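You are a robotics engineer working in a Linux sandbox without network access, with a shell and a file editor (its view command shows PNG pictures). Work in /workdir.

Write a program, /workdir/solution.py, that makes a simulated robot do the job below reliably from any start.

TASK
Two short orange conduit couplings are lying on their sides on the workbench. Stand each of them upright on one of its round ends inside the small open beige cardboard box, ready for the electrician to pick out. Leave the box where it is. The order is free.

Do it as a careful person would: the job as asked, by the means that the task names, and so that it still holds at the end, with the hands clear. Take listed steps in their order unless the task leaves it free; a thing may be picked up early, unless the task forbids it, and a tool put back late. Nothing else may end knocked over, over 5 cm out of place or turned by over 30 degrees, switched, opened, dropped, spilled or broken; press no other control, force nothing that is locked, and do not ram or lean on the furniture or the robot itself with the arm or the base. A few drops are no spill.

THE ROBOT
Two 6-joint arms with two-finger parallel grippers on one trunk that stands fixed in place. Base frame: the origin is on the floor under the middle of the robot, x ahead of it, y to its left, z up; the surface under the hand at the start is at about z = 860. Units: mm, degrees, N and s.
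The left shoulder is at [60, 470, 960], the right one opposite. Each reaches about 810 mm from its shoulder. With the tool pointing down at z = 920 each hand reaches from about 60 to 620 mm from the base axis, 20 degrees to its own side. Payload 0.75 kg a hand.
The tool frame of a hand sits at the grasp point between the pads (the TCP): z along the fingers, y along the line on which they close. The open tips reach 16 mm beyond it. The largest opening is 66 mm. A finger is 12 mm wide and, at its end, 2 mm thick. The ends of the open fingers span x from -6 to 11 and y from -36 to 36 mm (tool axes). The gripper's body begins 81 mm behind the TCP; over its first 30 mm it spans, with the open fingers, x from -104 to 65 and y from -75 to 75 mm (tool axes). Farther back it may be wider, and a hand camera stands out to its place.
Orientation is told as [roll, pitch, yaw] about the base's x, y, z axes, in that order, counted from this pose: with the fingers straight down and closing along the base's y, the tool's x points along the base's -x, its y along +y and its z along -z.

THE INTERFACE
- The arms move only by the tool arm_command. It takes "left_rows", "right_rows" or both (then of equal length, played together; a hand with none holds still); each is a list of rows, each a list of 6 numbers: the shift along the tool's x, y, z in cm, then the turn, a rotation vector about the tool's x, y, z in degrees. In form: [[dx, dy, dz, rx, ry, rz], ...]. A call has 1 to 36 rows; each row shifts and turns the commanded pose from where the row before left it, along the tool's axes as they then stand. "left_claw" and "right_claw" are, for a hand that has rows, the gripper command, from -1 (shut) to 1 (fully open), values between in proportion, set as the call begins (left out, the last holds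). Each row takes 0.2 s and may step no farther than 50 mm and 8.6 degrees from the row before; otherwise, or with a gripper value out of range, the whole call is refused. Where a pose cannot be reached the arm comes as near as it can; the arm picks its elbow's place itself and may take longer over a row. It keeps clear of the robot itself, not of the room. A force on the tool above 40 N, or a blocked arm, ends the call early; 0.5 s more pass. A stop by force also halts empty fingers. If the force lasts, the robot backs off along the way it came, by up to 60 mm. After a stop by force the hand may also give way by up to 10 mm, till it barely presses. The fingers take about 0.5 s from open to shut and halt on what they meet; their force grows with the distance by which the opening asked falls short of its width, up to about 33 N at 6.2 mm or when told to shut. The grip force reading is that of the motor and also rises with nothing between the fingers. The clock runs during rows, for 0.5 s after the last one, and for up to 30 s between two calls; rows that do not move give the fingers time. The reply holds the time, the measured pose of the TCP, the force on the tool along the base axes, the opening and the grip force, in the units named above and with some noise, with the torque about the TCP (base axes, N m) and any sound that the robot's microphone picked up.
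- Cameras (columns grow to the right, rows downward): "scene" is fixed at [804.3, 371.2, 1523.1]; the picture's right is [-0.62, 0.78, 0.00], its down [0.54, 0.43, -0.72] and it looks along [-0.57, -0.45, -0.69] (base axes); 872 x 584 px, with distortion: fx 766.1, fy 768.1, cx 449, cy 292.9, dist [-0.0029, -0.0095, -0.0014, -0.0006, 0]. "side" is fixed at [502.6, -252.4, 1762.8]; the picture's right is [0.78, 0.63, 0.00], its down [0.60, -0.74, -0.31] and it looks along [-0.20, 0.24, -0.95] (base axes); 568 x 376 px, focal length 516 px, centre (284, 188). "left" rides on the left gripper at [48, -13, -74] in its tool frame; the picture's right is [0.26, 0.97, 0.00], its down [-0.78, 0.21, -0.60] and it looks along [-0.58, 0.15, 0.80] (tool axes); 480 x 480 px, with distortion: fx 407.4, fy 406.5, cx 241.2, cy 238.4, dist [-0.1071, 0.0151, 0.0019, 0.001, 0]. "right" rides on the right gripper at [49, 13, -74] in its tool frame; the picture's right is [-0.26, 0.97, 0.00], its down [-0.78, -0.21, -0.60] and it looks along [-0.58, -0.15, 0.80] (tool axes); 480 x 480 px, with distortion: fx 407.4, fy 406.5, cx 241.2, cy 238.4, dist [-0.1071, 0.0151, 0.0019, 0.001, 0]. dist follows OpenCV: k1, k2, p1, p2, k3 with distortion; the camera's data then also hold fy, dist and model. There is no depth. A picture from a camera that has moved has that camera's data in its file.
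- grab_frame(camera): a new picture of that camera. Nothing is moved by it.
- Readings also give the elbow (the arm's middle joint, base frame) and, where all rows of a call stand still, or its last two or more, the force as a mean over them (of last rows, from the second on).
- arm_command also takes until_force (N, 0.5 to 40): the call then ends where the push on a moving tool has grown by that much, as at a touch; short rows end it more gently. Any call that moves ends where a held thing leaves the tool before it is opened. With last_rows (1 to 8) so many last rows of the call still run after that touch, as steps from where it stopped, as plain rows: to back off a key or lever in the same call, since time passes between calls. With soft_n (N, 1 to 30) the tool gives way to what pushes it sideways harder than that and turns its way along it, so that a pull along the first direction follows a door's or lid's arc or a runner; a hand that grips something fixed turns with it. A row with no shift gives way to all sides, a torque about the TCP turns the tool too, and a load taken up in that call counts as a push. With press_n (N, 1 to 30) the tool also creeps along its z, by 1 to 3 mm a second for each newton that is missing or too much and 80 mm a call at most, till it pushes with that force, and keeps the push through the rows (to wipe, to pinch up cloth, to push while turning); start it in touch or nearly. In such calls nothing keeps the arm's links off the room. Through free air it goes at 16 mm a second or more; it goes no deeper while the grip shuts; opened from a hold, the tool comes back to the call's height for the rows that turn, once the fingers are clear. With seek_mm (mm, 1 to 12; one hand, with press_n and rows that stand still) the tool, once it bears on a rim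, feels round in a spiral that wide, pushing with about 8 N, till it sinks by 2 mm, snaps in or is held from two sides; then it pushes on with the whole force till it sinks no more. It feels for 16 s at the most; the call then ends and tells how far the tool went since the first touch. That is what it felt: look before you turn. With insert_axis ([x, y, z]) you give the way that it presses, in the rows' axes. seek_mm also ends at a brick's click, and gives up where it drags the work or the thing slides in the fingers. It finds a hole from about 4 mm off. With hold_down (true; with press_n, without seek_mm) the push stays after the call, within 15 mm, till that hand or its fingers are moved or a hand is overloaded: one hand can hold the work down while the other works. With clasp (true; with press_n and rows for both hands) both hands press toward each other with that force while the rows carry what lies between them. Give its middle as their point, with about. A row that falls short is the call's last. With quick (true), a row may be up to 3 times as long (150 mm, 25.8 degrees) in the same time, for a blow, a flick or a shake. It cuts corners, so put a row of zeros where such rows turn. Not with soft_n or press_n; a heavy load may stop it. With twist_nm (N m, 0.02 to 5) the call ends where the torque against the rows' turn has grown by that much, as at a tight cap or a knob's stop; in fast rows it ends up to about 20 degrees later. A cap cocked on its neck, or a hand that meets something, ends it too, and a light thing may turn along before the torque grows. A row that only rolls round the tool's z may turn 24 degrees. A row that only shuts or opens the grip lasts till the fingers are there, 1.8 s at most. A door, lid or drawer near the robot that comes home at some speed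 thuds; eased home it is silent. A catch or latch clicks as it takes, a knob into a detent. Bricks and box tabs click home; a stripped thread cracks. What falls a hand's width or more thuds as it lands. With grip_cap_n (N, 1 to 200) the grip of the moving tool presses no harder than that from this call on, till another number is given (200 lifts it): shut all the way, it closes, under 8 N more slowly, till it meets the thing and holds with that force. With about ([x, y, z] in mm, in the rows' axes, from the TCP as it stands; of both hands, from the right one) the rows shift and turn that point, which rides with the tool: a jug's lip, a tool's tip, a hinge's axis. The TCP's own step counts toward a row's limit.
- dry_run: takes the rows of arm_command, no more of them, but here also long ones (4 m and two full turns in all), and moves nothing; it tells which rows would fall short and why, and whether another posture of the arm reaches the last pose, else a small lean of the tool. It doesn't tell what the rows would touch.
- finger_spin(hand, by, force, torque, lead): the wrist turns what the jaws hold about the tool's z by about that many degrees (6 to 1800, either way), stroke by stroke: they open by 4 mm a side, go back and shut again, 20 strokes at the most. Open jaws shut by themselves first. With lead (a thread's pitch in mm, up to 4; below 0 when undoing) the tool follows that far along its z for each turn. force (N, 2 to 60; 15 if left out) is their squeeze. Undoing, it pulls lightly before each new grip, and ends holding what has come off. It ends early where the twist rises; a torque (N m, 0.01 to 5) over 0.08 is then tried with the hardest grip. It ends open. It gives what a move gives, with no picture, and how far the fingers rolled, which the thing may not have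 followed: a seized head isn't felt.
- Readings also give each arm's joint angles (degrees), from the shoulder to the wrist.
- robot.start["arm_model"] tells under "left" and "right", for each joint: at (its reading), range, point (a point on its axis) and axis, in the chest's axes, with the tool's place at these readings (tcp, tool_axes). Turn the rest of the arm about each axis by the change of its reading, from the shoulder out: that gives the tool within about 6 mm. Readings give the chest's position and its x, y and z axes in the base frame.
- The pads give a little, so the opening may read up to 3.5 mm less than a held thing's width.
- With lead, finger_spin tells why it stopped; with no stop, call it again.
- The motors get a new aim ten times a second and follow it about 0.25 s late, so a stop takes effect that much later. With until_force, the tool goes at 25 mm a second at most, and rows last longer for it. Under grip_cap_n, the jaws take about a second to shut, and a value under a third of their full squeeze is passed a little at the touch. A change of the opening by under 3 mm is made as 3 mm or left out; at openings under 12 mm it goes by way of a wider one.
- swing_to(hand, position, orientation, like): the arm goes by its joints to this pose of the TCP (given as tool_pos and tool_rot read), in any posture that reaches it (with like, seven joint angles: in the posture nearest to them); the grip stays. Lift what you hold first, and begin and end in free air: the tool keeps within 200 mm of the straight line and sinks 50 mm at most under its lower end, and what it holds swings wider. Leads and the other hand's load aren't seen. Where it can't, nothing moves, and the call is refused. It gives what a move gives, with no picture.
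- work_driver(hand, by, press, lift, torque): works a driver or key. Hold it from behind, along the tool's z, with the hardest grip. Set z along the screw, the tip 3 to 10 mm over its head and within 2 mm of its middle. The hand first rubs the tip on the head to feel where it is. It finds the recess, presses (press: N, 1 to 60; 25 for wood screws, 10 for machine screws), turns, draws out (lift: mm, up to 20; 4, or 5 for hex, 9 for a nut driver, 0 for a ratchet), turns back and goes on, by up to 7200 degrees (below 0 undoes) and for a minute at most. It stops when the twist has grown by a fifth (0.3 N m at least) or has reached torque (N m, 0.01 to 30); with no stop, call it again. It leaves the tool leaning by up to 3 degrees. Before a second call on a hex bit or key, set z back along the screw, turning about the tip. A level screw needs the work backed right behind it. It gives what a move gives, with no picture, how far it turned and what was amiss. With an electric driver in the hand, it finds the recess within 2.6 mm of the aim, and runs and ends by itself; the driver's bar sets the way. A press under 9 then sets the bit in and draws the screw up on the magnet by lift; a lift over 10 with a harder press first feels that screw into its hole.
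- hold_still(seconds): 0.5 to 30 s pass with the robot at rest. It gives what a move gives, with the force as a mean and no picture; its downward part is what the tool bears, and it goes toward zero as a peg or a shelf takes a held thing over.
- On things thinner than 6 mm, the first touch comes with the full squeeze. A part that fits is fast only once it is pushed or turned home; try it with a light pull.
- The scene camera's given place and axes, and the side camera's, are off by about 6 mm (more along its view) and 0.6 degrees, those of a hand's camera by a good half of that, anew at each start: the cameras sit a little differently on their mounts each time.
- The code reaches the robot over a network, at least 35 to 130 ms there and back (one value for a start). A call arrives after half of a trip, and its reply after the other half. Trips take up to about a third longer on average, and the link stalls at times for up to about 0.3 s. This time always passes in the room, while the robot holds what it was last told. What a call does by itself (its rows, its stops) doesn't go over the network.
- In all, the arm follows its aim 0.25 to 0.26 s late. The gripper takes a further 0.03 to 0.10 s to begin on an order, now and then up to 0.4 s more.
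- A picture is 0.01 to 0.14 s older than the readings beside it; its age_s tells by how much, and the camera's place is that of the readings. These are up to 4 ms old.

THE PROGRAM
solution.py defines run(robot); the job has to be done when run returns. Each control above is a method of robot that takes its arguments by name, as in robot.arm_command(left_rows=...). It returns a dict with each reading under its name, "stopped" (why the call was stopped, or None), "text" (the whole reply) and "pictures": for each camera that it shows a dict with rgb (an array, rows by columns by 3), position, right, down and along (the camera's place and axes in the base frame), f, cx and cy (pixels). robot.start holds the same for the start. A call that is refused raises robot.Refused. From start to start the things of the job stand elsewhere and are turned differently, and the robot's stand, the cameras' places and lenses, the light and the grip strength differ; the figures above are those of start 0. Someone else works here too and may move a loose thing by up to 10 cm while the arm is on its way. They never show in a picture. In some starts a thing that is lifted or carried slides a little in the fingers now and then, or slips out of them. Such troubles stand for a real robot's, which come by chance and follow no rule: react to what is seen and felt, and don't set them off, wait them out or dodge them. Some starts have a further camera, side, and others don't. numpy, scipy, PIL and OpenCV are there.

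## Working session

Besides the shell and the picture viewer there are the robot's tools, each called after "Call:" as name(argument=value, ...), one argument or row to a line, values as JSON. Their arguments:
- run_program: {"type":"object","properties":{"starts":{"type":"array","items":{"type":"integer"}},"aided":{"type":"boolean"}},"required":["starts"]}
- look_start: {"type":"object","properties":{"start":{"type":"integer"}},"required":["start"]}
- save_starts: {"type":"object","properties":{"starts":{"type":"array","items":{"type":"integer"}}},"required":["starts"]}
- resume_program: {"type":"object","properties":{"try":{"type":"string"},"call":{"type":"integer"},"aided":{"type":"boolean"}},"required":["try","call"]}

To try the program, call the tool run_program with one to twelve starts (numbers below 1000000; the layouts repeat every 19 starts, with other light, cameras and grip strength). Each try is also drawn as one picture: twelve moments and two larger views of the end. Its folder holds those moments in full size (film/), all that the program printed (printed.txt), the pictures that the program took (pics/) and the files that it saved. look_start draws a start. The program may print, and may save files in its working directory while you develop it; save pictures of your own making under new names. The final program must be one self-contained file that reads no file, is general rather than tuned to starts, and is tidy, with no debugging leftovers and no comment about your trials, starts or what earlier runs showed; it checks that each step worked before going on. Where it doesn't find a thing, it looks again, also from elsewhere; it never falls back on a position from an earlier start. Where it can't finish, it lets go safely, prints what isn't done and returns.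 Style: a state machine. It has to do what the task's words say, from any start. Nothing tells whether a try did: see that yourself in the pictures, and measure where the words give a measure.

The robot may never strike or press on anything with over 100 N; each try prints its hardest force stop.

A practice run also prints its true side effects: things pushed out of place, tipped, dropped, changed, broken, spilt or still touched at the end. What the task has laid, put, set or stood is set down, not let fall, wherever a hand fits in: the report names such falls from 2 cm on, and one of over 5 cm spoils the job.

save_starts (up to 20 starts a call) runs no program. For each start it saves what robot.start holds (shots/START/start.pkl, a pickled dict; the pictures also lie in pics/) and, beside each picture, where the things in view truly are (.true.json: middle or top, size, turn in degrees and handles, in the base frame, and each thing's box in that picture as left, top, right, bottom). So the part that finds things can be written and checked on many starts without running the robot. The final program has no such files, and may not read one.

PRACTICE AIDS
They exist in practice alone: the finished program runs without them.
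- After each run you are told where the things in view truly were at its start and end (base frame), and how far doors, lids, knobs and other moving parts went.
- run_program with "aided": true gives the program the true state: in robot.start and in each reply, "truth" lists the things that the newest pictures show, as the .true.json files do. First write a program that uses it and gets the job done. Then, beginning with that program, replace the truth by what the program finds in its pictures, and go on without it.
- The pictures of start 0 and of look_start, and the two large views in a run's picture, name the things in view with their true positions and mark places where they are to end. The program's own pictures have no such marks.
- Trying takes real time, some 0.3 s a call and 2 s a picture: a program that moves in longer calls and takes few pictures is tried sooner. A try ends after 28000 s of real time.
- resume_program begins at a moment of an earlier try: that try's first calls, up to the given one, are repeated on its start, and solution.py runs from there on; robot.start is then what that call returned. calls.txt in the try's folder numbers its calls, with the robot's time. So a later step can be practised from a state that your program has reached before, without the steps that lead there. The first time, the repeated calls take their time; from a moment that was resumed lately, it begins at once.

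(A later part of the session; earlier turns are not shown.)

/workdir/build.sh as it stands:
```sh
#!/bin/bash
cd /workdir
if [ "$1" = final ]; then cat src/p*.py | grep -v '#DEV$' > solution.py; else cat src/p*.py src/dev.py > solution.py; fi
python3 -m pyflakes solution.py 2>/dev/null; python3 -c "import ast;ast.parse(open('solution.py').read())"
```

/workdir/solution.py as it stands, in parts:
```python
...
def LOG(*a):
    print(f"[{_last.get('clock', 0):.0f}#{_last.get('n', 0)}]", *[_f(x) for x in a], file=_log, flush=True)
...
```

Call:
run_program(
  starts=[7001,541,7011,7000],
  aided=true,
)

```text
start 7001: the program ran to its end; ended at 283 s after 164 calls; force stops 0; side effects: none; picture: runs/029_start7001/film.png
truly, at the start (base frame, mm): conduit coupling middle [288.0, -123.0, 873.0], turned 113.0 degrees; small open box middle [349.0, 69.0, 885.0], turned 10.0 degrees; conduit coupling middle [549.0, 24.0, 873.0], turned -7.0 degrees; cordless drill direction switch middle [520.0, -25.0, 896.0], turned to 0.0 degrees (shut 0.0, open 40.0); cordless drill middle [527.0, -124.0, 891.0], turned 0.0 degrees; battery charger middle [400.0, -340.0, 889.0], turned -180.0 degrees; cordless drill trigger middle [558.0, -120.0, 891.0], slid to -0.0 (shut 0.0, open 7.0); battery pack middle [524.0, -235.0, 891.0], turned 0.0 degrees; cordless drill chuck middle [615.0, -70.0, 891.0], turned to 0.0 degrees (shut 0.0, open 360.0); pack one charge check button middle [579.0, -236.0, 879.0], slid to -0.0 (shut 0.0, open 4.0); battery charger plug middle [325.0, -538.0, 1020.0], turned -180.0 degrees
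truly, at the end (base frame, mm): conduit coupling middle [365.0, 63.0, 886.0], turned 24.0 degrees; small open box middle [349.0, 69.0, 885.0], turned 10.0 degrees; conduit coupling middle [329.0, 65.0, 886.0], turned 115.0 degrees; battery charger plug middle [325.0, -538.0, 1020.0], turned -180.0 degrees; battery charger cord middle [348.0, -492.0, 894.0]; battery charger middle [400.0, -340.0, 889.0], turned -180.0 degrees; battery pack middle [524.0, -235.0, 891.0], turned 0.0 degrees; pack one charge check button middle [579.0, -236.0, 879.0], slid to -0.0 (shut 0.0, open 4.0); battery pack middle [624.0, -465.0, 891.0], turned 0.0 degrees
truly, parts that move: cordless drill direction switch turns from 0 (shut) to 40 (open) degrees: 0 at the start, 0 to 0 on the way, 0 at the end; cordless drill trigger slides from 0 (shut) to 7 (open) mm: -0 at the start, -0 to -0 on the way, -0 at the end; cordless drill chuck turns from 0 (shut) to 360 (open) degrees: 0 at the start, 0 to 0 on the way, 0 at the end; pack one charge check button slides from 0 (shut) to 4 (open) mm: -0 at the start, -0 to -0 on the way, -0 at the end; impact driver direction switch turns from 0 (shut) to 40 (open) degrees: 0 at the start, 0 to 0 on the way, 0 at the end; brad nailer trigger slides from 0 (shut) to 7 (open) mm: -0 at the start, -0 to -0 on the way, -0 at the end; nailer safety nose slides from 0 (shut) to 6 (open) mm: -0 at the start, -0 to -0 on the way, -0 at the end
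Both couplings stand upright in the box.

start 541: the program ran to its end; ended at 234 s after 132 calls; force stops 0; side effects: none; picture: runs/029_start541/film.png
truly, at the start (base frame, mm): conduit coupling middle [288.0, -123.0, 873.0], turned 113.0 degrees; small open box middle [349.0, 69.0, 885.0], turned 10.0 degrees; conduit coupling middle [549.0, 24.0, 873.0], turned -7.0 degrees; battery charger middle [400.0, -340.0, 889.0], turned -180.0 degrees; cordless drill middle [527.0, -124.0, 891.0], turned 0.0 degrees; battery pack middle [524.0, -235.0, 891.0], turned 0.0 degrees; cordless drill direction switch middle [520.0, -25.0, 896.0], turned to 0.0 degrees (shut 0.0, open 40.0); cordless drill trigger middle [558.0, -120.0, 891.0], slid to -0.0 (shut 0.0, open 7.0); pack one charge check button middle [579.0, -236.0, 879.0], slid to -0.0 (shut 0.0, open 4.0); battery charger plug middle [325.0, -538.0, 1020.0], turned -180.0 degrees; cordless drill chuck middle [615.0, -70.0, 891.0], turned to 0.0 degrees (shut 0.0, open 360.0); battery charger cord middle [348.0, -492.0, 894.0]; brad nailer middle [650.0, -369.0, 891.0], turned 0.0 degrees; brad nailer trigger middle [658.0, -350.0, 891.0], slid to -0.0 (shut 0.0, open 7.0)
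truly, at the end (base frame, mm): conduit coupling middle [362.0, 77.0, 886.0], turned -61.0 degrees; small open box middle [349.0, 69.0, 885.0], turned 10.0 degrees; conduit coupling middle [328.0, 64.0, 886.0], turned 7.0 degrees; battery charger plug middle [325.0, -538.0, 1020.0], turned -180.0 degrees; battery charger cord middle [348.0, -492.0, 894.0]; battery charger middle [400.0, -340.0, 889.0], turned -180.0 degrees; battery pack middle [524.0, -235.0, 891.0], turned 0.0 degrees; pack one charge check button middle [579.0, -236.0, 879.0], slid to -0.0 (shut 0.0, open 4.0); battery pack middle [624.0, -465.0, 891.0], turned 0.0 degrees
truly, parts that move: cordless drill direction switch turns from 0 (shut) to 40 (open) degrees: 0 at the start, 0 to 0 on the way, 0 at the end; cordless drill trigger slides from 0 (shut) to 7 (open) mm: -0 at the start, -0 to -0 on the way, -0 at the end; pack one charge check button slides from 0 (shut) to 4 (open) mm: -0 at the start, -0 to -0 on the way, -0 at the end; cordless drill chuck turns from 0 (shut) to 360 (open) degrees: 0 at the start, 0 to 0 on the way, 0 at the end; brad nailer trigger slides from 0 (shut) to 7 (open) mm: -0 at the start, -0 to -0 on the way, -0 at the end; impact driver direction switch turns from 0 (shut) to 40 (open) degrees: 0 at the start, 0 to 0 on the way, 0 at the end; nailer safety nose slides from 0 (shut) to 6 (open) mm: -0 at the start, -0 to -0 on the way, -0 at the end; impact driver trigger slides from 0 (shut) to 7 (open) mm: -0 at the start, -0 to -0 on the way, -0 at the end
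Both couplings stand upright in the box.

start 7011: the program ran to its end; ended at 333 s after 190 calls; force stops 0; side effects: none; picture: runs/029_start7011/film.png
truly, at the start (base frame, mm): conduit coupling middle [423.0, -236.0, 873.0], turned -9.0 degrees; small open box middle [502.0, -5.0, 885.0], turned -106.0 degrees; conduit coupling middle [469.0, 181.0, 873.0], turned 95.0 degrees; cordless drill direction switch middle [520.0, -75.0, 896.0], turned to 0.0 degrees (shut 0.0, open 40.0); cordless drill middle [527.0, -174.0, 891.0], turned 0.0 degrees; cordless drill trigger middle [558.0, -170.0, 891.0], slid to -0.0 (shut 0.0, open 7.0); battery pack middle [524.0, -285.0, 891.0], turned 0.0 degrees; battery charger middle [400.0, -390.0, 889.0], turned -180.0 degrees; cordless drill chuck middle [615.0, -120.0, 891.0], turned to 0.0 degrees (shut 0.0, open 360.0); pack one charge check button middle [579.0, -286.0, 879.0], slid to -0.0 (shut 0.0, open 4.0)
truly, at the end (base frame, mm): conduit coupling middle [491.0, 5.0, 886.0], turned -13.0 degrees; small open box middle [502.0, -5.0, 885.0], turned -106.0 degrees; conduit coupling middle [511.0, -24.0, 886.0], turned -23.0 degrees; battery charger plug middle [325.0, -588.0, 1020.0], turned -180.0 degrees; battery charger cord middle [348.0, -542.0, 894.0]; battery charger middle [400.0, -390.0, 889.0], turned -180.0 degrees; battery pack middle [524.0, -285.0, 891.0], turned 0.0 degrees; pack one charge check button middle [579.0, -286.0, 879.0], slid to -0.0 (shut 0.0, open 4.0); cordless drill middle [527.0, -174.0, 891.0], turned 0.0 degrees; battery pack middle [624.0, -515.0, 891.0], turned 0.0 degrees; brad nailer middle [650.0, -419.0, 891.0], turned 0.0 degrees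; cordless drill trigger middle [558.0, -170.0, 891.0], slid to -0.0 (shut 0.0, open 7.0)
truly, parts that move: cordless drill direction switch turns from 0 (shut) to 40 (open) degrees: 0 at the start, 0 to 0 on the way, 0 at the end; cordless drill trigger slides from 0 (shut) to 7 (open) mm: -0 at the start, -0 to -0 on the way, -0 at the end; cordless drill chuck turns from 0 (shut) to 360 (open) degrees: 0 at the start, 0 to 0 on the way, 0 at the end; pack one charge check button slides from 0 (shut) to 4 (open) mm: -0 at the start, -0 to -0 on the way, -0 at the end; impact driver direction switch turns from 0 (shut) to 40 (open) degrees: 0 at the start, 0 to 0 on the way, 0 at the end; brad nailer trigger slides from 0 (shut) to 7 (open) mm: -0 at the start, -0 to -0 on the way, -0 at the end; nailer safety nose slides from 0 (shut) to 6 (open) mm: -0 at the start, -0 to -0 on the way, -0 at the end; impact driver trigger slides from 0 (shut) to 7 (open) mm: -0 at the start, -0 to -0 on the way, -0 at the end
Both couplings stand upright in the box.

start 7000: the program ran to its end; ended at 393 s after 223 calls; force stops 0; side effects: none; picture: runs/029_start7000/film.png
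truly, at the start (base frame, mm): conduit coupling middle [404.0, -325.0, 873.0], turned -4.0 degrees; small open box middle [329.0, -160.0, 885.0], turned 130.0 degrees; conduit coupling middle [553.0, -47.0, 873.0], turned 57.0 degrees; battery charger middle [400.0, -440.0, 889.0], turned -180.0 degrees; battery charger plug middle [325.0, -638.0, 1020.0], turned -180.0 degrees; battery pack middle [524.0, -335.0, 891.0], turned 0.0 degrees; cordless drill middle [527.0, -224.0, 891.0], turned 0.0 degrees; battery charger cord middle [348.0, -592.0, 894.0]; cordless drill trigger middle [558.0, -220.0, 891.0], slid to -0.0 (shut 0.0, open 7.0); cordless drill direction switch middle [520.0, -125.0, 896.0], turned to 0.0 degrees (shut 0.0, open 40.0)
truly, at the end (base frame, mm): conduit coupling middle [321.0, -150.0, 886.0], turned 94.0 degrees; small open box middle [328.0, -160.0, 885.0], turned 130.0 degrees; conduit coupling middle [342.0, -176.0, 886.0], turned 64.0 degrees; battery charger plug middle [325.0, -638.0, 1020.0], turned -180.0 degrees; battery charger middle [400.0, -440.0, 889.0], turned -180.0 degrees; battery charger cord middle [348.0, -592.0, 894.0]; battery pack middle [524.0, -335.0, 891.0], turned 0.0 degrees; cordless drill middle [527.0, -224.0, 891.0], turned 0.0 degrees; cordless drill trigger middle [558.0, -220.0, 891.0], slid to -0.0 (shut 0.0, open 7.0); cordless drill direction switch middle [520.0, -125.0, 896.0], turned to 0.0 degrees (shut 0.0, open 40.0)
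truly, parts that move: cordless drill trigger slides from 0 (shut) to 7 (open) mm: -0 at the start, -0 to -0 on the way, -0 at the end; cordless drill direction switch turns from 0 (shut) to 40 (open) degrees: 0 at the start, 0 to 0 on the way, 0 at the end; cordless drill chuck turns from 0 (shut) to 360 (open) degrees: 0 at the start, 0 to 0 on the way, 0 at the end; impact driver direction switch turns from 0 (shut) to 40 (open) degrees: 0 at the start, 0 to 0 on the way, 0 at the end; brad nailer trigger slides from 0 (shut) to 7 (open) mm: -0 at the start, -0 to -0 on the way, -0 at the end; nailer safety nose slides from 0 (shut) to 6 (open) mm: -0 at the start, -0 to -0 on the way, -0 at the end; impact driver trigger slides from 0 (shut) to 7 (open) mm: -0 at the start, -0 to -0 on the way, -0 at the end; impact driver chuck turns from 0 (shut) to 360 (open) degrees: 0 at the start, 0 to 0 on the way, 0 at the end
Both couplings stand upright in the box.
```

```bash
cd /workdir && for d in runs/029_start*; do echo $d; grep "  pick\|SETBACK\|blocked\|STOP" $d/log.txt | cut -c1-110; done
```

```text
runs/029_start541
[92#45]   pick 0.0 right 46 lie[ 291. -124.] tilt 44 op 46 cl [ 4 13 24 99] c 2.5 q [ 70.  42.  72. -26. 101. 
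[137#72]   pick 0.0 left -46 lie[552.  22.] tilt 44 op 42 cl [ 4  8 29 64] c 3.1 q [ 52.  48.  60. -43.  48.  
[191#104]   pick 0.0 left 0 stand[458. 136.] tilt 0 op 46 cl [30 99 63 76] c 1.1 q [40. 37. 65. -0. 80. 60.]
runs/029_start7000
[93#45]   pick 0.0 right 90 lie[ 401. -323.] tilt 0 op 39 cl [ 6  6 84 99] c 4.7 q [ 24.  13. 109.  -3.  58.  
[139#72]   pick 0.0 left -46 lie[408. -91.] tilt 44 op 46 cl [ 4 28 28 95] c 2.5 q [58. 40. 76.  3. 19. -2.]
[196#106]   pick 0.0 right 0 stand[409. -93.] tilt 0 op 46 cl [30 41 31 91] c 1.2 q [ 48.  36.  66.  -3.  77. 
[251#135]   pick 0.0 left END lie[550. -45.] tilt 50 op 65 cl [ 4 18 99 99] c 3.9 q [ 51.  52.  55. -31.  26. 
[297#163]   pick 0.0 left -46 lie[336. -34.] tilt 44 op 46 cl [ 4 28 25 53] c 2.5 q [ 77.  42.  71. -49.  64. 
[340#192]   pick 0.0 right 0 stand[408. -94.] tilt 0 op 46 cl [30 41 30 48] c 1.2 q [ 48.  36.  67.  -3.  77. 
runs/029_start7001
[92#45]   pick 0.0 right 46 lie[ 292. -124.] tilt 44 op 46 cl [ 4 13 25 99] c 2.5 q [ 70.  42.  72. -26. 101. 
[143#77]   pick 0.0 left 20 stand[347. -45.] tilt 20 op 46 cl [28 87 32 99] c 1.3 q [61. 37. 66. -1. 58.  2.]
[192#103]   pick 0.0 left -46 lie[553.  23.] tilt 44 op 43 cl [ 4  8 28 53] c 3.0 q [ 52.  48.  61. -43.  48. 
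[235#134]   pick 0.0 left 0 stand[384. 148.] tilt 0 op 46 cl [30 99 20 55] c 1.1 q [ 45.  24.  86.  -0.  71. -
runs/029_start7011
[94#45]   pick 0.0 left 46 lie[469. 178.] tilt 44 op 46 cl [ 4 13 99 99] c 4.1 q [ 17.  25. 103.  61.  49.  71
[167#82]   pick 0.0 right 90 lie[ 421. -238.] tilt 0 op 46 cl [ 6 10 99 99] c 5.0 q [  32.   19.   99.    5.  
[208#114]   pick 0.0 left -46 lie[ 384. -129.] tilt 44 op 46 cl [ 4 28 56 90] c 3.7 q [61. 42. 70. -1. 24.  3.
[264#149]   pick 0.0 left 31 stand[421.   3.] tilt 31 op 46 cl [28 73 24 63] c 2.4 q [52. 30. 81. -2. 38.  8.]
```

```bash
cd /workdir && cp -r src src_029 && ./build.sh final && awk 'length>100' solution.py | wc -l && grep -c "LOG\|DEV\|truth\|open(" solution.py; diff final_027.py solution.py
```

```text
0
0
1022a1023
>         by_box = box.distance(voxels) < 2 * BOX_SIZE[2]
1025,1026c1026,1027
<             bare = view.wood | covered(view, couplings, 1.0)
<             bare = ndimage.binary_opening(bare, np.ones((7, 7)))
---
>             ours = covered(view, couplings, 1.0) & ndimage.binary_dilation(view.orange)
>             bare = ndimage.binary_opening(view.wood | ours, np.ones((7, 7)))
1031c1032,1034
<             empty |= verdict[..., 0]
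---
>             hidden = np.zeros(empty.shape, bool)
>             hidden[by_box] = box.hides(view.t, voxels[by_box])
>             empty |= verdict[..., 0] & ~hidden
1182,1183c1185,1186
<             clearances = self.clearances(move.arm, move.p[None], move.R[None], opening, boxed)
<             return min(gap, clearances[1:].min() + 2.5) + (-0.1 if boxed else 0.001) * gap
---
>             _, things, *ours = self.clearances(move.arm, move.p[None], move.R[None], opening, boxed)
>             return min(gap, things[0], np.min(ours) + 2.5) + (-0.1 if boxed else 0.001) * gap
```

Call:
run_program(
  starts=[8000,8001,8002,8003,8004,8005,8006,8007,8008,8009],
  aided=false,
)

```text
start 8000: the program ran to its end; ended at 307 s after 173 calls; force stops 0; side effects: none; picture: runs/030_start8000/film.png
truly, at the start (base frame, mm): conduit coupling middle [470.0, -98.0, 873.0], turned 105.0 degrees; small open box middle [436.0, 14.0, 885.0], turned 60.0 degrees; conduit coupling middle [628.0, 116.0, 873.0], turned 150.0 degrees; battery charger middle [500.0, -340.0, 889.0], turned -180.0 degrees; cordless drill direction switch middle [620.0, -25.0, 896.0], turned to 0.0 degrees (shut 0.0, open 40.0); cordless drill middle [627.0, -124.0, 891.0], turned 0.0 degrees; battery pack middle [624.0, -235.0, 891.0], turned 0.0 degrees
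truly, at the end (base frame, mm): conduit coupling middle [441.0, 36.0, 886.0], turned 43.0 degrees; small open box middle [436.0, 14.0, 885.0], turned 59.0 degrees; conduit coupling middle [437.0, -3.0, 886.0], turned -125.0 degrees; battery charger plug middle [425.0, -538.0, 1020.0], turned -180.0 degrees; battery charger cord middle [448.0, -492.0, 894.0]; battery charger middle [500.0, -340.0, 889.0], turned -180.0 degrees
truly, parts that move: cordless drill direction switch turns from 0 (shut) to 40 (open) degrees: 0 at the start, 0 to 0 on the way, 0 at the end; cordless drill chuck turns from 0 (shut) to 360 (open) degrees: 0 at the start, 0 to 0 on the way, 0 at the end; cordless drill trigger slides from 0 (shut) to 7 (open) mm: -0 at the start, -0 to -0 on the way, -0 at the end; pack one charge check button slides from 0 (shut) to 4 (open) mm: -0 at the start, -0 to -0 on the way, -0 at the end; impact driver direction switch turns from 0 (shut) to 40 (open) degrees: 0 at the start, 0 to 0 on the way, 0 at the end; brad nailer trigger slides from 0 (shut) to 7 (open) mm: -0 at the start, -0 to -0 on the way, -0 at the end; pack three charge check button slides from 0 (shut) to 4 (open) mm: -0 at the start, -0 to -0 on the way, -0 at the end; impact driver chuck turns from 0 (shut) to 360 (open) degrees: 0 at the start, 0 to 0 on the way, 0 at the end
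Both couplings stand upright in the box.

start 8001: the program ran to its end; ended at 387 s after 202 calls; force stops 0; side effects: none; picture: runs/030_start8001/film.png
truly, at the start (base frame, mm): conduit coupling middle [602.0, -209.0, 873.0], turned 45.0 degrees; small open box middle [532.0, 61.0, 885.0], turned 164.0 degrees; conduit coupling middle [655.0, 166.0, 873.0], turned 51.0 degrees
truly, at the end (base frame, mm): conduit coupling middle [514.0, 66.0, 886.0], turned -15.0 degrees; small open box middle [532.0, 61.0, 885.0], turned 164.0 degrees; conduit coupling middle [544.0, 51.0, 886.0], turned 40.0 degrees
truly, parts that move: cordless drill direction switch turns from 0 (shut) to 40 (open) degrees: 0 at the start, 0 to 0 on the way, 0 at the end; cordless drill chuck turns from 0 (shut) to 360 (open) degrees: 0 at the start, 0 to 0 on the way, 0 at the end; impact driver direction switch turns from 0 (shut) to 40 (open) degrees: 0 at the start, 0 to 0 on the way, 0 at the end; cordless drill trigger slides from 0 (shut) to 7 (open) mm: -0 at the start, -0 to -0 on the way, -0 at the end; impact driver chuck turns from 0 (shut) to 360 (open) degrees: 0 at the start, 0 to 0 on the way, 0 at the end; impact driver trigger slides from 0 (shut) to 7 (open) mm: -0 at the start, -0 to -0 on the way, -0 at the end; pack one charge check button slides from 0 (shut) to 4 (open) mm: -0 at the start, -0 to -0 on the way, -0 at the end; nailer safety nose slides from 0 (shut) to 6 (open) mm: -0 at the start, -0 to -0 on the way, -0 at the end
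Both couplings stand upright in the box.

start 8002: the program ran to its end; ended at 243 s after 124 calls; force stops 0; side effects: none; picture: runs/030_start8002/film.png
truly, at the start (base frame, mm): conduit coupling middle [329.0, -170.0, 873.0], turned 9.0 degrees; small open box middle [515.0, 28.0, 885.0], turned 99.0 degrees; conduit coupling middle [501.0, 170.0, 873.0], turned -79.0 degrees; cordless drill direction switch middle [570.0, -75.0, 896.0], turned to 0.0 degrees (shut 0.0, open 40.0); cordless drill middle [577.0, -174.0, 891.0], turned 0.0 degrees; cordless drill trigger middle [608.0, -170.0, 891.0], slid to -0.0 (shut 0.0, open 7.0); battery charger middle [450.0, -390.0, 889.0], turned -180.0 degrees; battery pack middle [574.0, -285.0, 891.0], turned 0.0 degrees; cordless drill chuck middle [665.0, -120.0, 891.0], turned to 0.0 degrees (shut 0.0, open 360.0); glue block middle [659.0, 50.0, 875.0], turned 0.0 degrees
truly, at the end (base frame, mm): conduit coupling middle [514.0, 40.0, 886.0], turned -49.0 degrees; small open box middle [515.0, 28.0, 885.0], turned 99.0 degrees; conduit coupling middle [526.0, 8.0, 886.0], turned 89.0 degrees; battery charger plug middle [375.0, -588.0, 1020.0], turned -180.0 degrees; battery charger cord middle [398.0, -542.0, 894.0]; battery charger middle [450.0, -390.0, 889.0], turned -180.0 degrees; battery pack middle [574.0, -285.0, 891.0], turned 0.0 degrees
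truly, parts that move: cordless drill direction switch turns from 0 (shut) to 40 (open) degrees: 0 at the start, 0 to 0 on the way, 0 at the end; cordless drill trigger slides from 0 (shut) to 7 (open) mm: -0 at the start, -0 to -0 on the way, -0 at the end; cordless drill chuck turns from 0 (shut) to 360 (open) degrees: 0 at the start, 0 to 0 on the way, 0 at the end; impact driver direction switch turns from 0 (shut) to 40 (open) degrees: 0 at the start, 0 to 0 on the way, 0 at the end; brad nailer trigger slides from 0 (shut) to 7 (open) mm: -0 at the start, -0 to -0 on the way, -0 at the end; nailer safety nose slides from 0 (shut) to 6 (open) mm: -0 at the start, -0 to -0 on the way, -0 at the end; impact driver trigger slides from 0 (shut) to 7 (open) mm: -0 at the start, -0 to -0 on the way, -0 at the end
Both couplings stand upright in the box.

start 8003: the program ran to its end; ended at 285 s after 161 calls; force stops 0; side effects: none; picture: runs/030_start8003/film.png
truly, at the start (base frame, mm): conduit coupling middle [468.0, 7.0, 873.0], turned -130.0 degrees; small open box middle [353.0, 48.0, 885.0], turned -62.0 degrees; conduit coupling middle [578.0, 43.0, 873.0], turned -65.0 degrees; cordless drill direction switch middle [520.0, -75.0, 896.0], turned to 0.0 degrees (shut 0.0, open 40.0); cordless drill middle [527.0, -174.0, 891.0], turned 0.0 degrees; cordless drill trigger middle [558.0, -170.0, 891.0], slid to -0.0 (shut 0.0, open 7.0); battery pack middle [524.0, -285.0, 891.0], turned 0.0 degrees; battery charger middle [400.0, -390.0, 889.0], turned -180.0 degrees; cordless drill chuck middle [615.0, -120.0, 891.0], turned to 0.0 degrees (shut 0.0, open 360.0)
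truly, at the end (base frame, mm): conduit coupling middle [365.0, 37.0, 886.0], turned -135.0 degrees; small open box middle [353.0, 48.0, 885.0], turned -62.0 degrees; conduit coupling middle [343.0, 67.0, 886.0], turned 3.0 degrees; battery charger middle [400.0, -390.0, 889.0], turned -180.0 degrees; battery charger cord middle [348.0, -542.0, 894.0]; battery pack middle [524.0, -285.0, 891.0], turned 0.0 degrees; cordless drill middle [527.0, -174.0, 891.0], turned 0.0 degrees; cordless drill trigger middle [558.0, -170.0, 891.0], slid to -0.0 (shut 0.0, open 7.0); brad nailer middle [650.0, -419.0, 891.0], turned 0.0 degrees; battery pack middle [624.0, -515.0, 891.0], turned 0.0 degrees
truly, parts that move: cordless drill direction switch turns from 0 (shut) to 40 (open) degrees: 0 at the start, 0 to 0 on the way, 0 at the end; cordless drill trigger slides from 0 (shut) to 7 (open) mm: -0 at the start, -0 to -0 on the way, -0 at the end; cordless drill chuck turns from 0 (shut) to 360 (open) degrees: 0 at the start, 0 to 0 on the way, 0 at the end; impact driver direction switch turns from 0 (shut) to 40 (open) degrees: 0 at the start, 0 to 0 on the way, 0 at the end; brad nailer trigger slides from 0 (shut) to 7 (open) mm: -0 at the start, -0 to -0 on the way, -0 at the end
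Both couplings stand upright in the box.

start 8004: the program ran to its end; ended at 297 s after 169 calls; force stops 0; side effects: none; picture: runs/030_start8004/film.png
truly, at the start (base frame, mm): conduit coupling middle [377.0, -86.0, 873.0], turned -89.0 degrees; small open box middle [380.0, 36.0, 885.0], turned -160.0 degrees; conduit coupling middle [500.0, 153.0, 873.0], turned -105.0 degrees; cordless drill direction switch middle [520.0, -75.0, 896.0], turned to 0.0 degrees (shut 0.0, open 40.0); cordless drill middle [527.0, -174.0, 891.0], turned 0.0 degrees; cordless drill trigger middle [558.0, -170.0, 891.0], slid to -0.0 (shut 0.0, open 7.0); battery pack middle [524.0, -285.0, 891.0], turned 0.0 degrees; battery charger middle [400.0, -390.0, 889.0], turned -180.0 degrees; cordless drill chuck middle [615.0, -120.0, 891.0], turned to 0.0 degrees (shut 0.0, open 360.0)
truly, at the end (base frame, mm): conduit coupling middle [371.0, 16.0, 886.0], turned 136.0 degrees; small open box middle [380.0, 36.0, 885.0], turned -160.0 degrees; conduit coupling middle [382.0, 51.0, 886.0], turned -1.0 degrees; battery charger plug middle [325.0, -588.0, 1020.0], turned -180.0 degrees; battery charger middle [400.0, -390.0, 889.0], turned -180.0 degrees; battery charger cord middle [348.0, -542.0, 894.0]; battery pack middle [524.0, -285.0, 891.0], turned 0.0 degrees; cordless drill middle [527.0, -174.0, 891.0], turned 0.0 degrees; cordless drill trigger middle [558.0, -170.0, 891.0], slid to -0.0 (shut 0.0, open 7.0); brad nailer middle [650.0, -419.0, 891.0], turned 0.0 degrees
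truly, parts that move: cordless drill direction switch turns from 0 (shut) to 40 (open) degrees: 0 at the start, 0 to 0 on the way, 0 at the end; cordless drill trigger slides from 0 (shut) to 7 (open) mm: -0 at the start, -0 to -0 on the way, -0 at the end; cordless drill chuck turns from 0 (shut) to 360 (open) degrees: 0 at the start, 0 to 0 on the way, 0 at the end; impact driver direction switch turns from 0 (shut) to 40 (open) degrees: 0 at the start, 0 to 0 on the way, 0 at the end; brad nailer trigger slides from 0 (shut) to 7 (open) mm: -0 at the start, -0 to -0 on the way, -0 at the end; nailer safety nose slides from 0 (shut) to 6 (open) mm: -0 at the start, -0 to -0 on the way, -0 at the end
Both couplings stand upright in the box.

start 8005: the program ran to its end; ended at 334 s after 185 calls; force stops 0; side effects: none; picture: runs/030_start8005/film.png
truly, at the start (base frame, mm): conduit coupling middle [318.0, -122.0, 873.0], turned 146.0 degrees; small open box middle [327.0, 40.0, 885.0], turned 155.0 degrees; conduit coupling middle [675.0, 92.0, 873.0], turned 70.0 degrees; cordless drill direction switch middle [520.0, -125.0, 896.0], turned to 0.0 degrees (shut 0.0, open 40.0); cordless drill middle [527.0, -224.0, 891.0], turned 0.0 degrees; cordless drill trigger middle [558.0, -220.0, 891.0], slid to -0.0 (shut 0.0, open 7.0); battery pack middle [524.0, -335.0, 891.0], turned 0.0 degrees; cordless drill chuck middle [615.0, -170.0, 891.0], turned to 0.0 degrees (shut 0.0, open 360.0); battery charger middle [400.0, -440.0, 889.0], turned -180.0 degrees; pack one charge check button middle [579.0, -336.0, 879.0], slid to -0.0 (shut 0.0, open 4.0)
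truly, at the end (base frame, mm): conduit coupling middle [309.0, 32.0, 886.0], turned 87.0 degrees; small open box middle [327.0, 40.0, 885.0], turned 155.0 degrees; conduit coupling middle [344.0, 39.0, 886.0], turned -92.0 degrees; battery charger plug middle [325.0, -638.0, 1020.0], turned -180.0 degrees; battery charger middle [400.0, -440.0, 889.0], turned -180.0 degrees; battery charger cord middle [348.0, -592.0, 894.0]; battery pack middle [524.0, -335.0, 891.0], turned 0.0 degrees; cordless drill middle [527.0, -224.0, 891.0], turned 0.0 degrees; pack one charge check button middle [579.0, -336.0, 879.0], slid to -0.0 (shut 0.0, open 4.0); cordless drill trigger middle [558.0, -220.0, 891.0], slid to -0.0 (shut 0.0, open 7.0); cordless drill direction switch middle [520.0, -125.0, 896.0], turned to 0.0 degrees (shut 0.0, open 40.0)
truly, parts that move: cordless drill direction switch turns from 0 (shut) to 40 (open) degrees: 0 at the start, 0 to 0 on the way, 0 at the end; cordless drill trigger slides from 0 (shut) to 7 (open) mm: -0 at the start, -0 to -0 on the way, -0 at the end; cordless drill chuck turns from 0 (shut) to 360 (open) degrees: 0 at the start, 0 to 0 on the way, 0 at the end; pack one charge check button slides from 0 (shut) to 4 (open) mm: -0 at the start, -0 to -0 on the way, -0 at the end; impact driver direction switch turns from 0 (shut) to 40 (open) degrees: 0 at the start, 0 to 0 on the way, 0 at the end; brad nailer trigger slides from 0 (shut) to 7 (open) mm: -0 at the start, -0 to -0 on the way, -0 at the end; nailer safety nose slides from 0 (shut) to 6 (open) mm: -0 at the start, -0 to -0 on the way, -0 at the end; impact driver trigger slides from 0 (shut) to 7 (open) mm: -0 at the start, -0 to -0 on the way, -0 at the end
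Both couplings stand upright in the box.

start 8006: the program ran to its end; ended at 249 s after 140 calls; force stops 0; side effects: none; picture: runs/030_start8006/film.png
truly, at the start (base frame, mm): conduit coupling middle [374.0, -56.0, 873.0], turned -84.0 degrees; small open box middle [500.0, 194.0, 885.0], turned -173.0 degrees; conduit coupling middle [608.0, 226.0, 873.0], turned 124.0 degrees; cordless drill direction switch middle [570.0, -25.0, 896.0], turned to 0.0 degrees (shut 0.0, open 40.0); cordless drill middle [577.0, -124.0, 891.0], turned 0.0 degrees; battery charger middle [450.0, -340.0, 889.0], turned -180.0 degrees; cordless drill trigger middle [608.0, -120.0, 891.0], slid to -0.0 (shut 0.0, open 7.0); battery pack middle [574.0, -235.0, 891.0], turned 0.0 degrees; cordless drill chuck middle [665.0, -70.0, 891.0], turned to 0.0 degrees (shut 0.0, open 360.0)
truly, at the end (base frame, mm): conduit coupling middle [478.0, 191.0, 886.0], turned 159.0 degrees; small open box middle [500.0, 194.0, 885.0], turned -173.0 degrees; conduit coupling middle [517.0, 189.0, 886.0], turned -38.0 degrees; battery charger plug middle [375.0, -538.0, 1020.0], turned -180.0 degrees; battery charger cord middle [398.0, -492.0, 894.0]; battery charger middle [450.0, -340.0, 889.0], turned -180.0 degrees; battery pack middle [574.0, -235.0, 891.0], turned 0.0 degrees
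truly, parts that move: cordless drill direction switch turns from 0 (shut) to 40 (open) degrees: 0 at the start, 0 to 0 on the way, 0 at the end; cordless drill trigger slides from 0 (shut) to 7 (open) mm: -0 at the start, -0 to -0 on the way, -0 at the end; cordless drill chuck turns from 0 (shut) to 360 (open) degrees: 0 at the start, 0 to 0 on the way, 0 at the end; impact driver direction switch turns from 0 (shut) to 40 (open) degrees: 0 at the start, 0 to 0 on the way, 0 at the end; pack one charge check button slides from 0 (shut) to 4 (open) mm: -0 at the start, -0 to -0 on the way, -0 at the end; brad nailer trigger slides from 0 (shut) to 7 (open) mm: -0 at the start, -0 to -0 on the way, -0 at the end; nailer safety nose slides from 0 (shut) to 6 (open) mm: -0 at the start, -0 to -0 on the way, -0 at the end
Both couplings stand upright in the box.

start 8007: the program ran to its end; ended at 415 s after 245 calls; force stops 0; side effects: none; picture: runs/030_start8007/film.png
truly, at the start (base frame, mm): conduit coupling middle [404.0, -325.0, 873.0], turned -4.0 degrees; small open box middle [329.0, -160.0, 885.0], turned 130.0 degrees; conduit coupling middle [553.0, -47.0, 873.0], turned 57.0 degrees; battery charger plug middle [325.0, -638.0, 1020.0], turned -180.0 degrees; battery charger middle [400.0, -440.0, 889.0], turned -180.0 degrees; battery charger cord middle [348.0, -592.0, 894.0]; battery pack middle [524.0, -335.0, 891.0], turned 0.0 degrees; cordless drill middle [527.0, -224.0, 891.0], turned 0.0 degrees; cordless drill trigger middle [558.0, -220.0, 891.0], slid to -0.0 (shut 0.0, open 7.0); cordless drill direction switch middle [520.0, -125.0, 896.0], turned to 0.0 degrees (shut 0.0, open 40.0); brad nailer middle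 [650.0, -469.0, 891.0], turned 0.0 degrees
truly, at the end (base frame, mm): conduit coupling middle [340.0, -169.0, 886.0], turned -79.0 degrees; small open box middle [329.0, -160.0, 885.0], turned 130.0 degrees; conduit coupling middle [318.0, -144.0, 886.0], turned 88.0 degrees; battery charger plug middle [325.0, -638.0, 1020.0], turned -180.0 degrees; battery charger middle [400.0, -440.0, 889.0], turned -180.0 degrees; battery charger cord middle [348.0, -592.0, 894.0]; battery pack middle [524.0, -335.0, 891.0], turned 0.0 degrees; cordless drill middle [527.0, -224.0, 891.0], turned 0.0 degrees; cordless drill trigger middle [558.0, -220.0, 891.0], slid to -0.0 (shut 0.0, open 7.0); cordless drill direction switch middle [520.0, -125.0, 896.0], turned to 0.0 degrees (shut 0.0, open 40.0); brad nailer middle [650.0, -469.0, 891.0], turned 0.0 degrees
truly, parts that move: cordless drill trigger slides from 0 (shut) to 7 (open) mm: -0 at the start, -0 to -0 on the way, -0 at the end; cordless drill direction switch turns from 0 (shut) to 40 (open) degrees: 0 at the start, 0 to 0 on the way, 0 at the end; cordless drill chuck turns from 0 (shut) to 360 (open) degrees: 0 at the start, 0 to 0 on the way, 0 at the end; brad nailer trigger slides from 0 (shut) to 7 (open) mm: -0 at the start, -0 to -0 on the way, -0 at the end; nailer safety nose slides from 0 (shut) to 6 (open) mm: -0 at the start, -0 to -0 on the way, -0 at the end; glue stick slides from 0 (shut) to 50 (open) mm: 0 at the start, 0 to 0 on the way, 0 at the end; impact driver direction switch turns from 0 (shut) to 40 (open) degrees: 0 at the start, 0 to 0 on the way, 0 at the end; impact driver chuck turns from 0 (shut) to 360 (open) degrees: 0 at the start, 0 to 0 on the way, 0 at the end
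Both couplings stand upright in the box.

start 8008: the program ran to its end; ended at 236 s after 126 calls; force stops 0; side effects: none; picture: runs/030_start8008/film.png
truly, at the start (base frame, mm): conduit coupling middle [288.0, -123.0, 873.0], turned 113.0 degrees; small open box middle [349.0, 69.0, 885.0], turned 10.0 degrees; conduit coupling middle [549.0, 24.0, 873.0], turned -7.0 degrees; battery charger middle [400.0, -340.0, 889.0], turned -180.0 degrees; cordless drill middle [527.0, -124.0, 891.0], turned 0.0 degrees; battery pack middle [524.0, -235.0, 891.0], turned 0.0 degrees; cordless drill direction switch middle [520.0, -25.0, 896.0], turned to 0.0 degrees (shut 0.0, open 40.0); cordless drill trigger middle [558.0, -120.0, 891.0], slid to -0.0 (shut 0.0, open 7.0); cordless drill chuck middle [615.0, -70.0, 891.0], turned to 0.0 degrees (shut 0.0, open 360.0); battery charger plug middle [325.0, -538.0, 1020.0], turned -180.0 degrees; battery charger cord middle [348.0, -492.0, 894.0]; brad nailer middle [650.0, -369.0, 891.0], turned 0.0 degrees; brad nailer trigger middle [658.0, -350.0, 891.0], slid to -0.0 (shut 0.0, open 7.0)
truly, at the end (base frame, mm): conduit coupling middle [361.0, 86.0, 886.0], turned -58.0 degrees; small open box middle [349.0, 69.0, 885.0], turned 10.0 degrees; conduit coupling middle [329.0, 64.0, 886.0], turned 151.0 degrees; battery charger plug middle [325.0, -538.0, 1020.0], turned -180.0 degrees; battery charger cord middle [348.0, -492.0, 894.0]; battery charger middle [400.0, -340.0, 889.0], turned -180.0 degrees; battery pack middle [524.0, -235.0, 891.0], turned 0.0 degrees; battery pack middle [624.0, -465.0, 891.0], turned 0.0 degrees
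truly, parts that move: cordless drill direction switch turns from 0 (shut) to 40 (open) degrees: 0 at the start, 0 to 0 on the way, 0 at the end; cordless drill trigger slides from 0 (shut) to 7 (open) mm: -0 at the start, -0 to -0 on the way, -0 at the end; cordless drill chuck turns from 0 (shut) to 360 (open) degrees: 0 at the start, 0 to 0 on the way, 0 at the end; brad nailer trigger slides from 0 (shut) to 7 (open) mm: -0 at the start, -0 to -0 on the way, -0 at the end; impact driver direction switch turns from 0 (shut) to 40 (open) degrees: 0 at the start, 0 to 0 on the way, 0 at the end; pack one charge check button slides from 0 (shut) to 4 (open) mm: -0 at the start, -0 to -0 on the way, -0 at the end; nailer safety nose slides from 0 (shut) to 6 (open) mm: -0 at the start, -0 to -0 on the way, -0 at the end; impact driver trigger slides from 0 (shut) to 7 (open) mm: -0 at the start, -0 to -0 on the way, -0 at the end
Both couplings stand upright in the box.

start 8009: the program ran to its end; ended at 294 s after 164 calls; force stops 0; side effects: none; picture: runs/030_start8009/film.png
truly, at the start (base frame, mm): conduit coupling middle [284.0, -138.0, 873.0], turned -90.0 degrees; small open box middle [346.0, -10.0, 885.0], turned 95.0 degrees; conduit coupling middle [462.0, 133.0, 873.0], turned 128.0 degrees; cordless drill direction switch middle [520.0, -125.0, 896.0], turned to 0.0 degrees (shut 0.0, open 40.0); cordless drill middle [527.0, -224.0, 891.0], turned 0.0 degrees; cordless drill trigger middle [558.0, -220.0, 891.0], slid to -0.0 (shut 0.0, open 7.0); battery pack middle [524.0, -335.0, 891.0], turned 0.0 degrees; cordless drill chuck middle [615.0, -170.0, 891.0], turned to 0.0 degrees (shut 0.0, open 360.0); battery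 charger middle [400.0, -440.0, 889.0], turned -180.0 degrees
truly, at the end (base frame, mm): conduit coupling middle [348.0, -33.0, 886.0], turned 164.0 degrees; small open box middle [346.0, -10.0, 885.0], turned 95.0 degrees; conduit coupling middle [346.0, 3.0, 886.0], turned -141.0 degrees; battery charger plug middle [325.0, -638.0, 1020.0], turned -180.0 degrees; battery charger middle [400.0, -440.0, 889.0], turned -180.0 degrees; battery charger cord middle [348.0, -592.0, 894.0]; battery pack middle [524.0, -335.0, 891.0], turned 0.0 degrees; cordless drill middle [527.0, -224.0, 891.0], turned 0.0 degrees; cordless drill trigger middle [558.0, -220.0, 891.0], slid to -0.0 (shut 0.0, open 7.0); cordless drill direction switch middle [520.0, -125.0, 896.0], turned to 0.0 degrees (shut 0.0, open 40.0); brad nailer middle [650.0, -469.0, 891.0], turned 0.0 degrees
truly, parts that move: cordless drill direction switch turns from 0 (shut) to 40 (open) degrees: 0 at the start, 0 to 0 on the way, 0 at the end; cordless drill trigger slides from 0 (shut) to 7 (open) mm: -0 at the start, -0 to -0 on the way, -0 at the end; cordless drill chuck turns from 0 (shut) to 360 (open) degrees: 0 at the start, 0 to 0 on the way, 0 at the end; impact driver direction switch turns from 0 (shut) to 40 (open) degrees: 0 at the start, 0 to 0 on the way, 0 at the end; pack one charge check button slides from 0 (shut) to 4 (open) mm: -0 at the start, -0 to -0 on the way, -0 at the end; brad nailer trigger slides from 0 (shut) to 7 (open) mm: -0 at the start, -0 to -0 on the way, -0 at the end; nailer safety nose slides from 0 (shut) to 6 (open) mm: -0 at the start, -0 to -0 on the way, -0 at the end
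Both couplings stand upright in the box.
```

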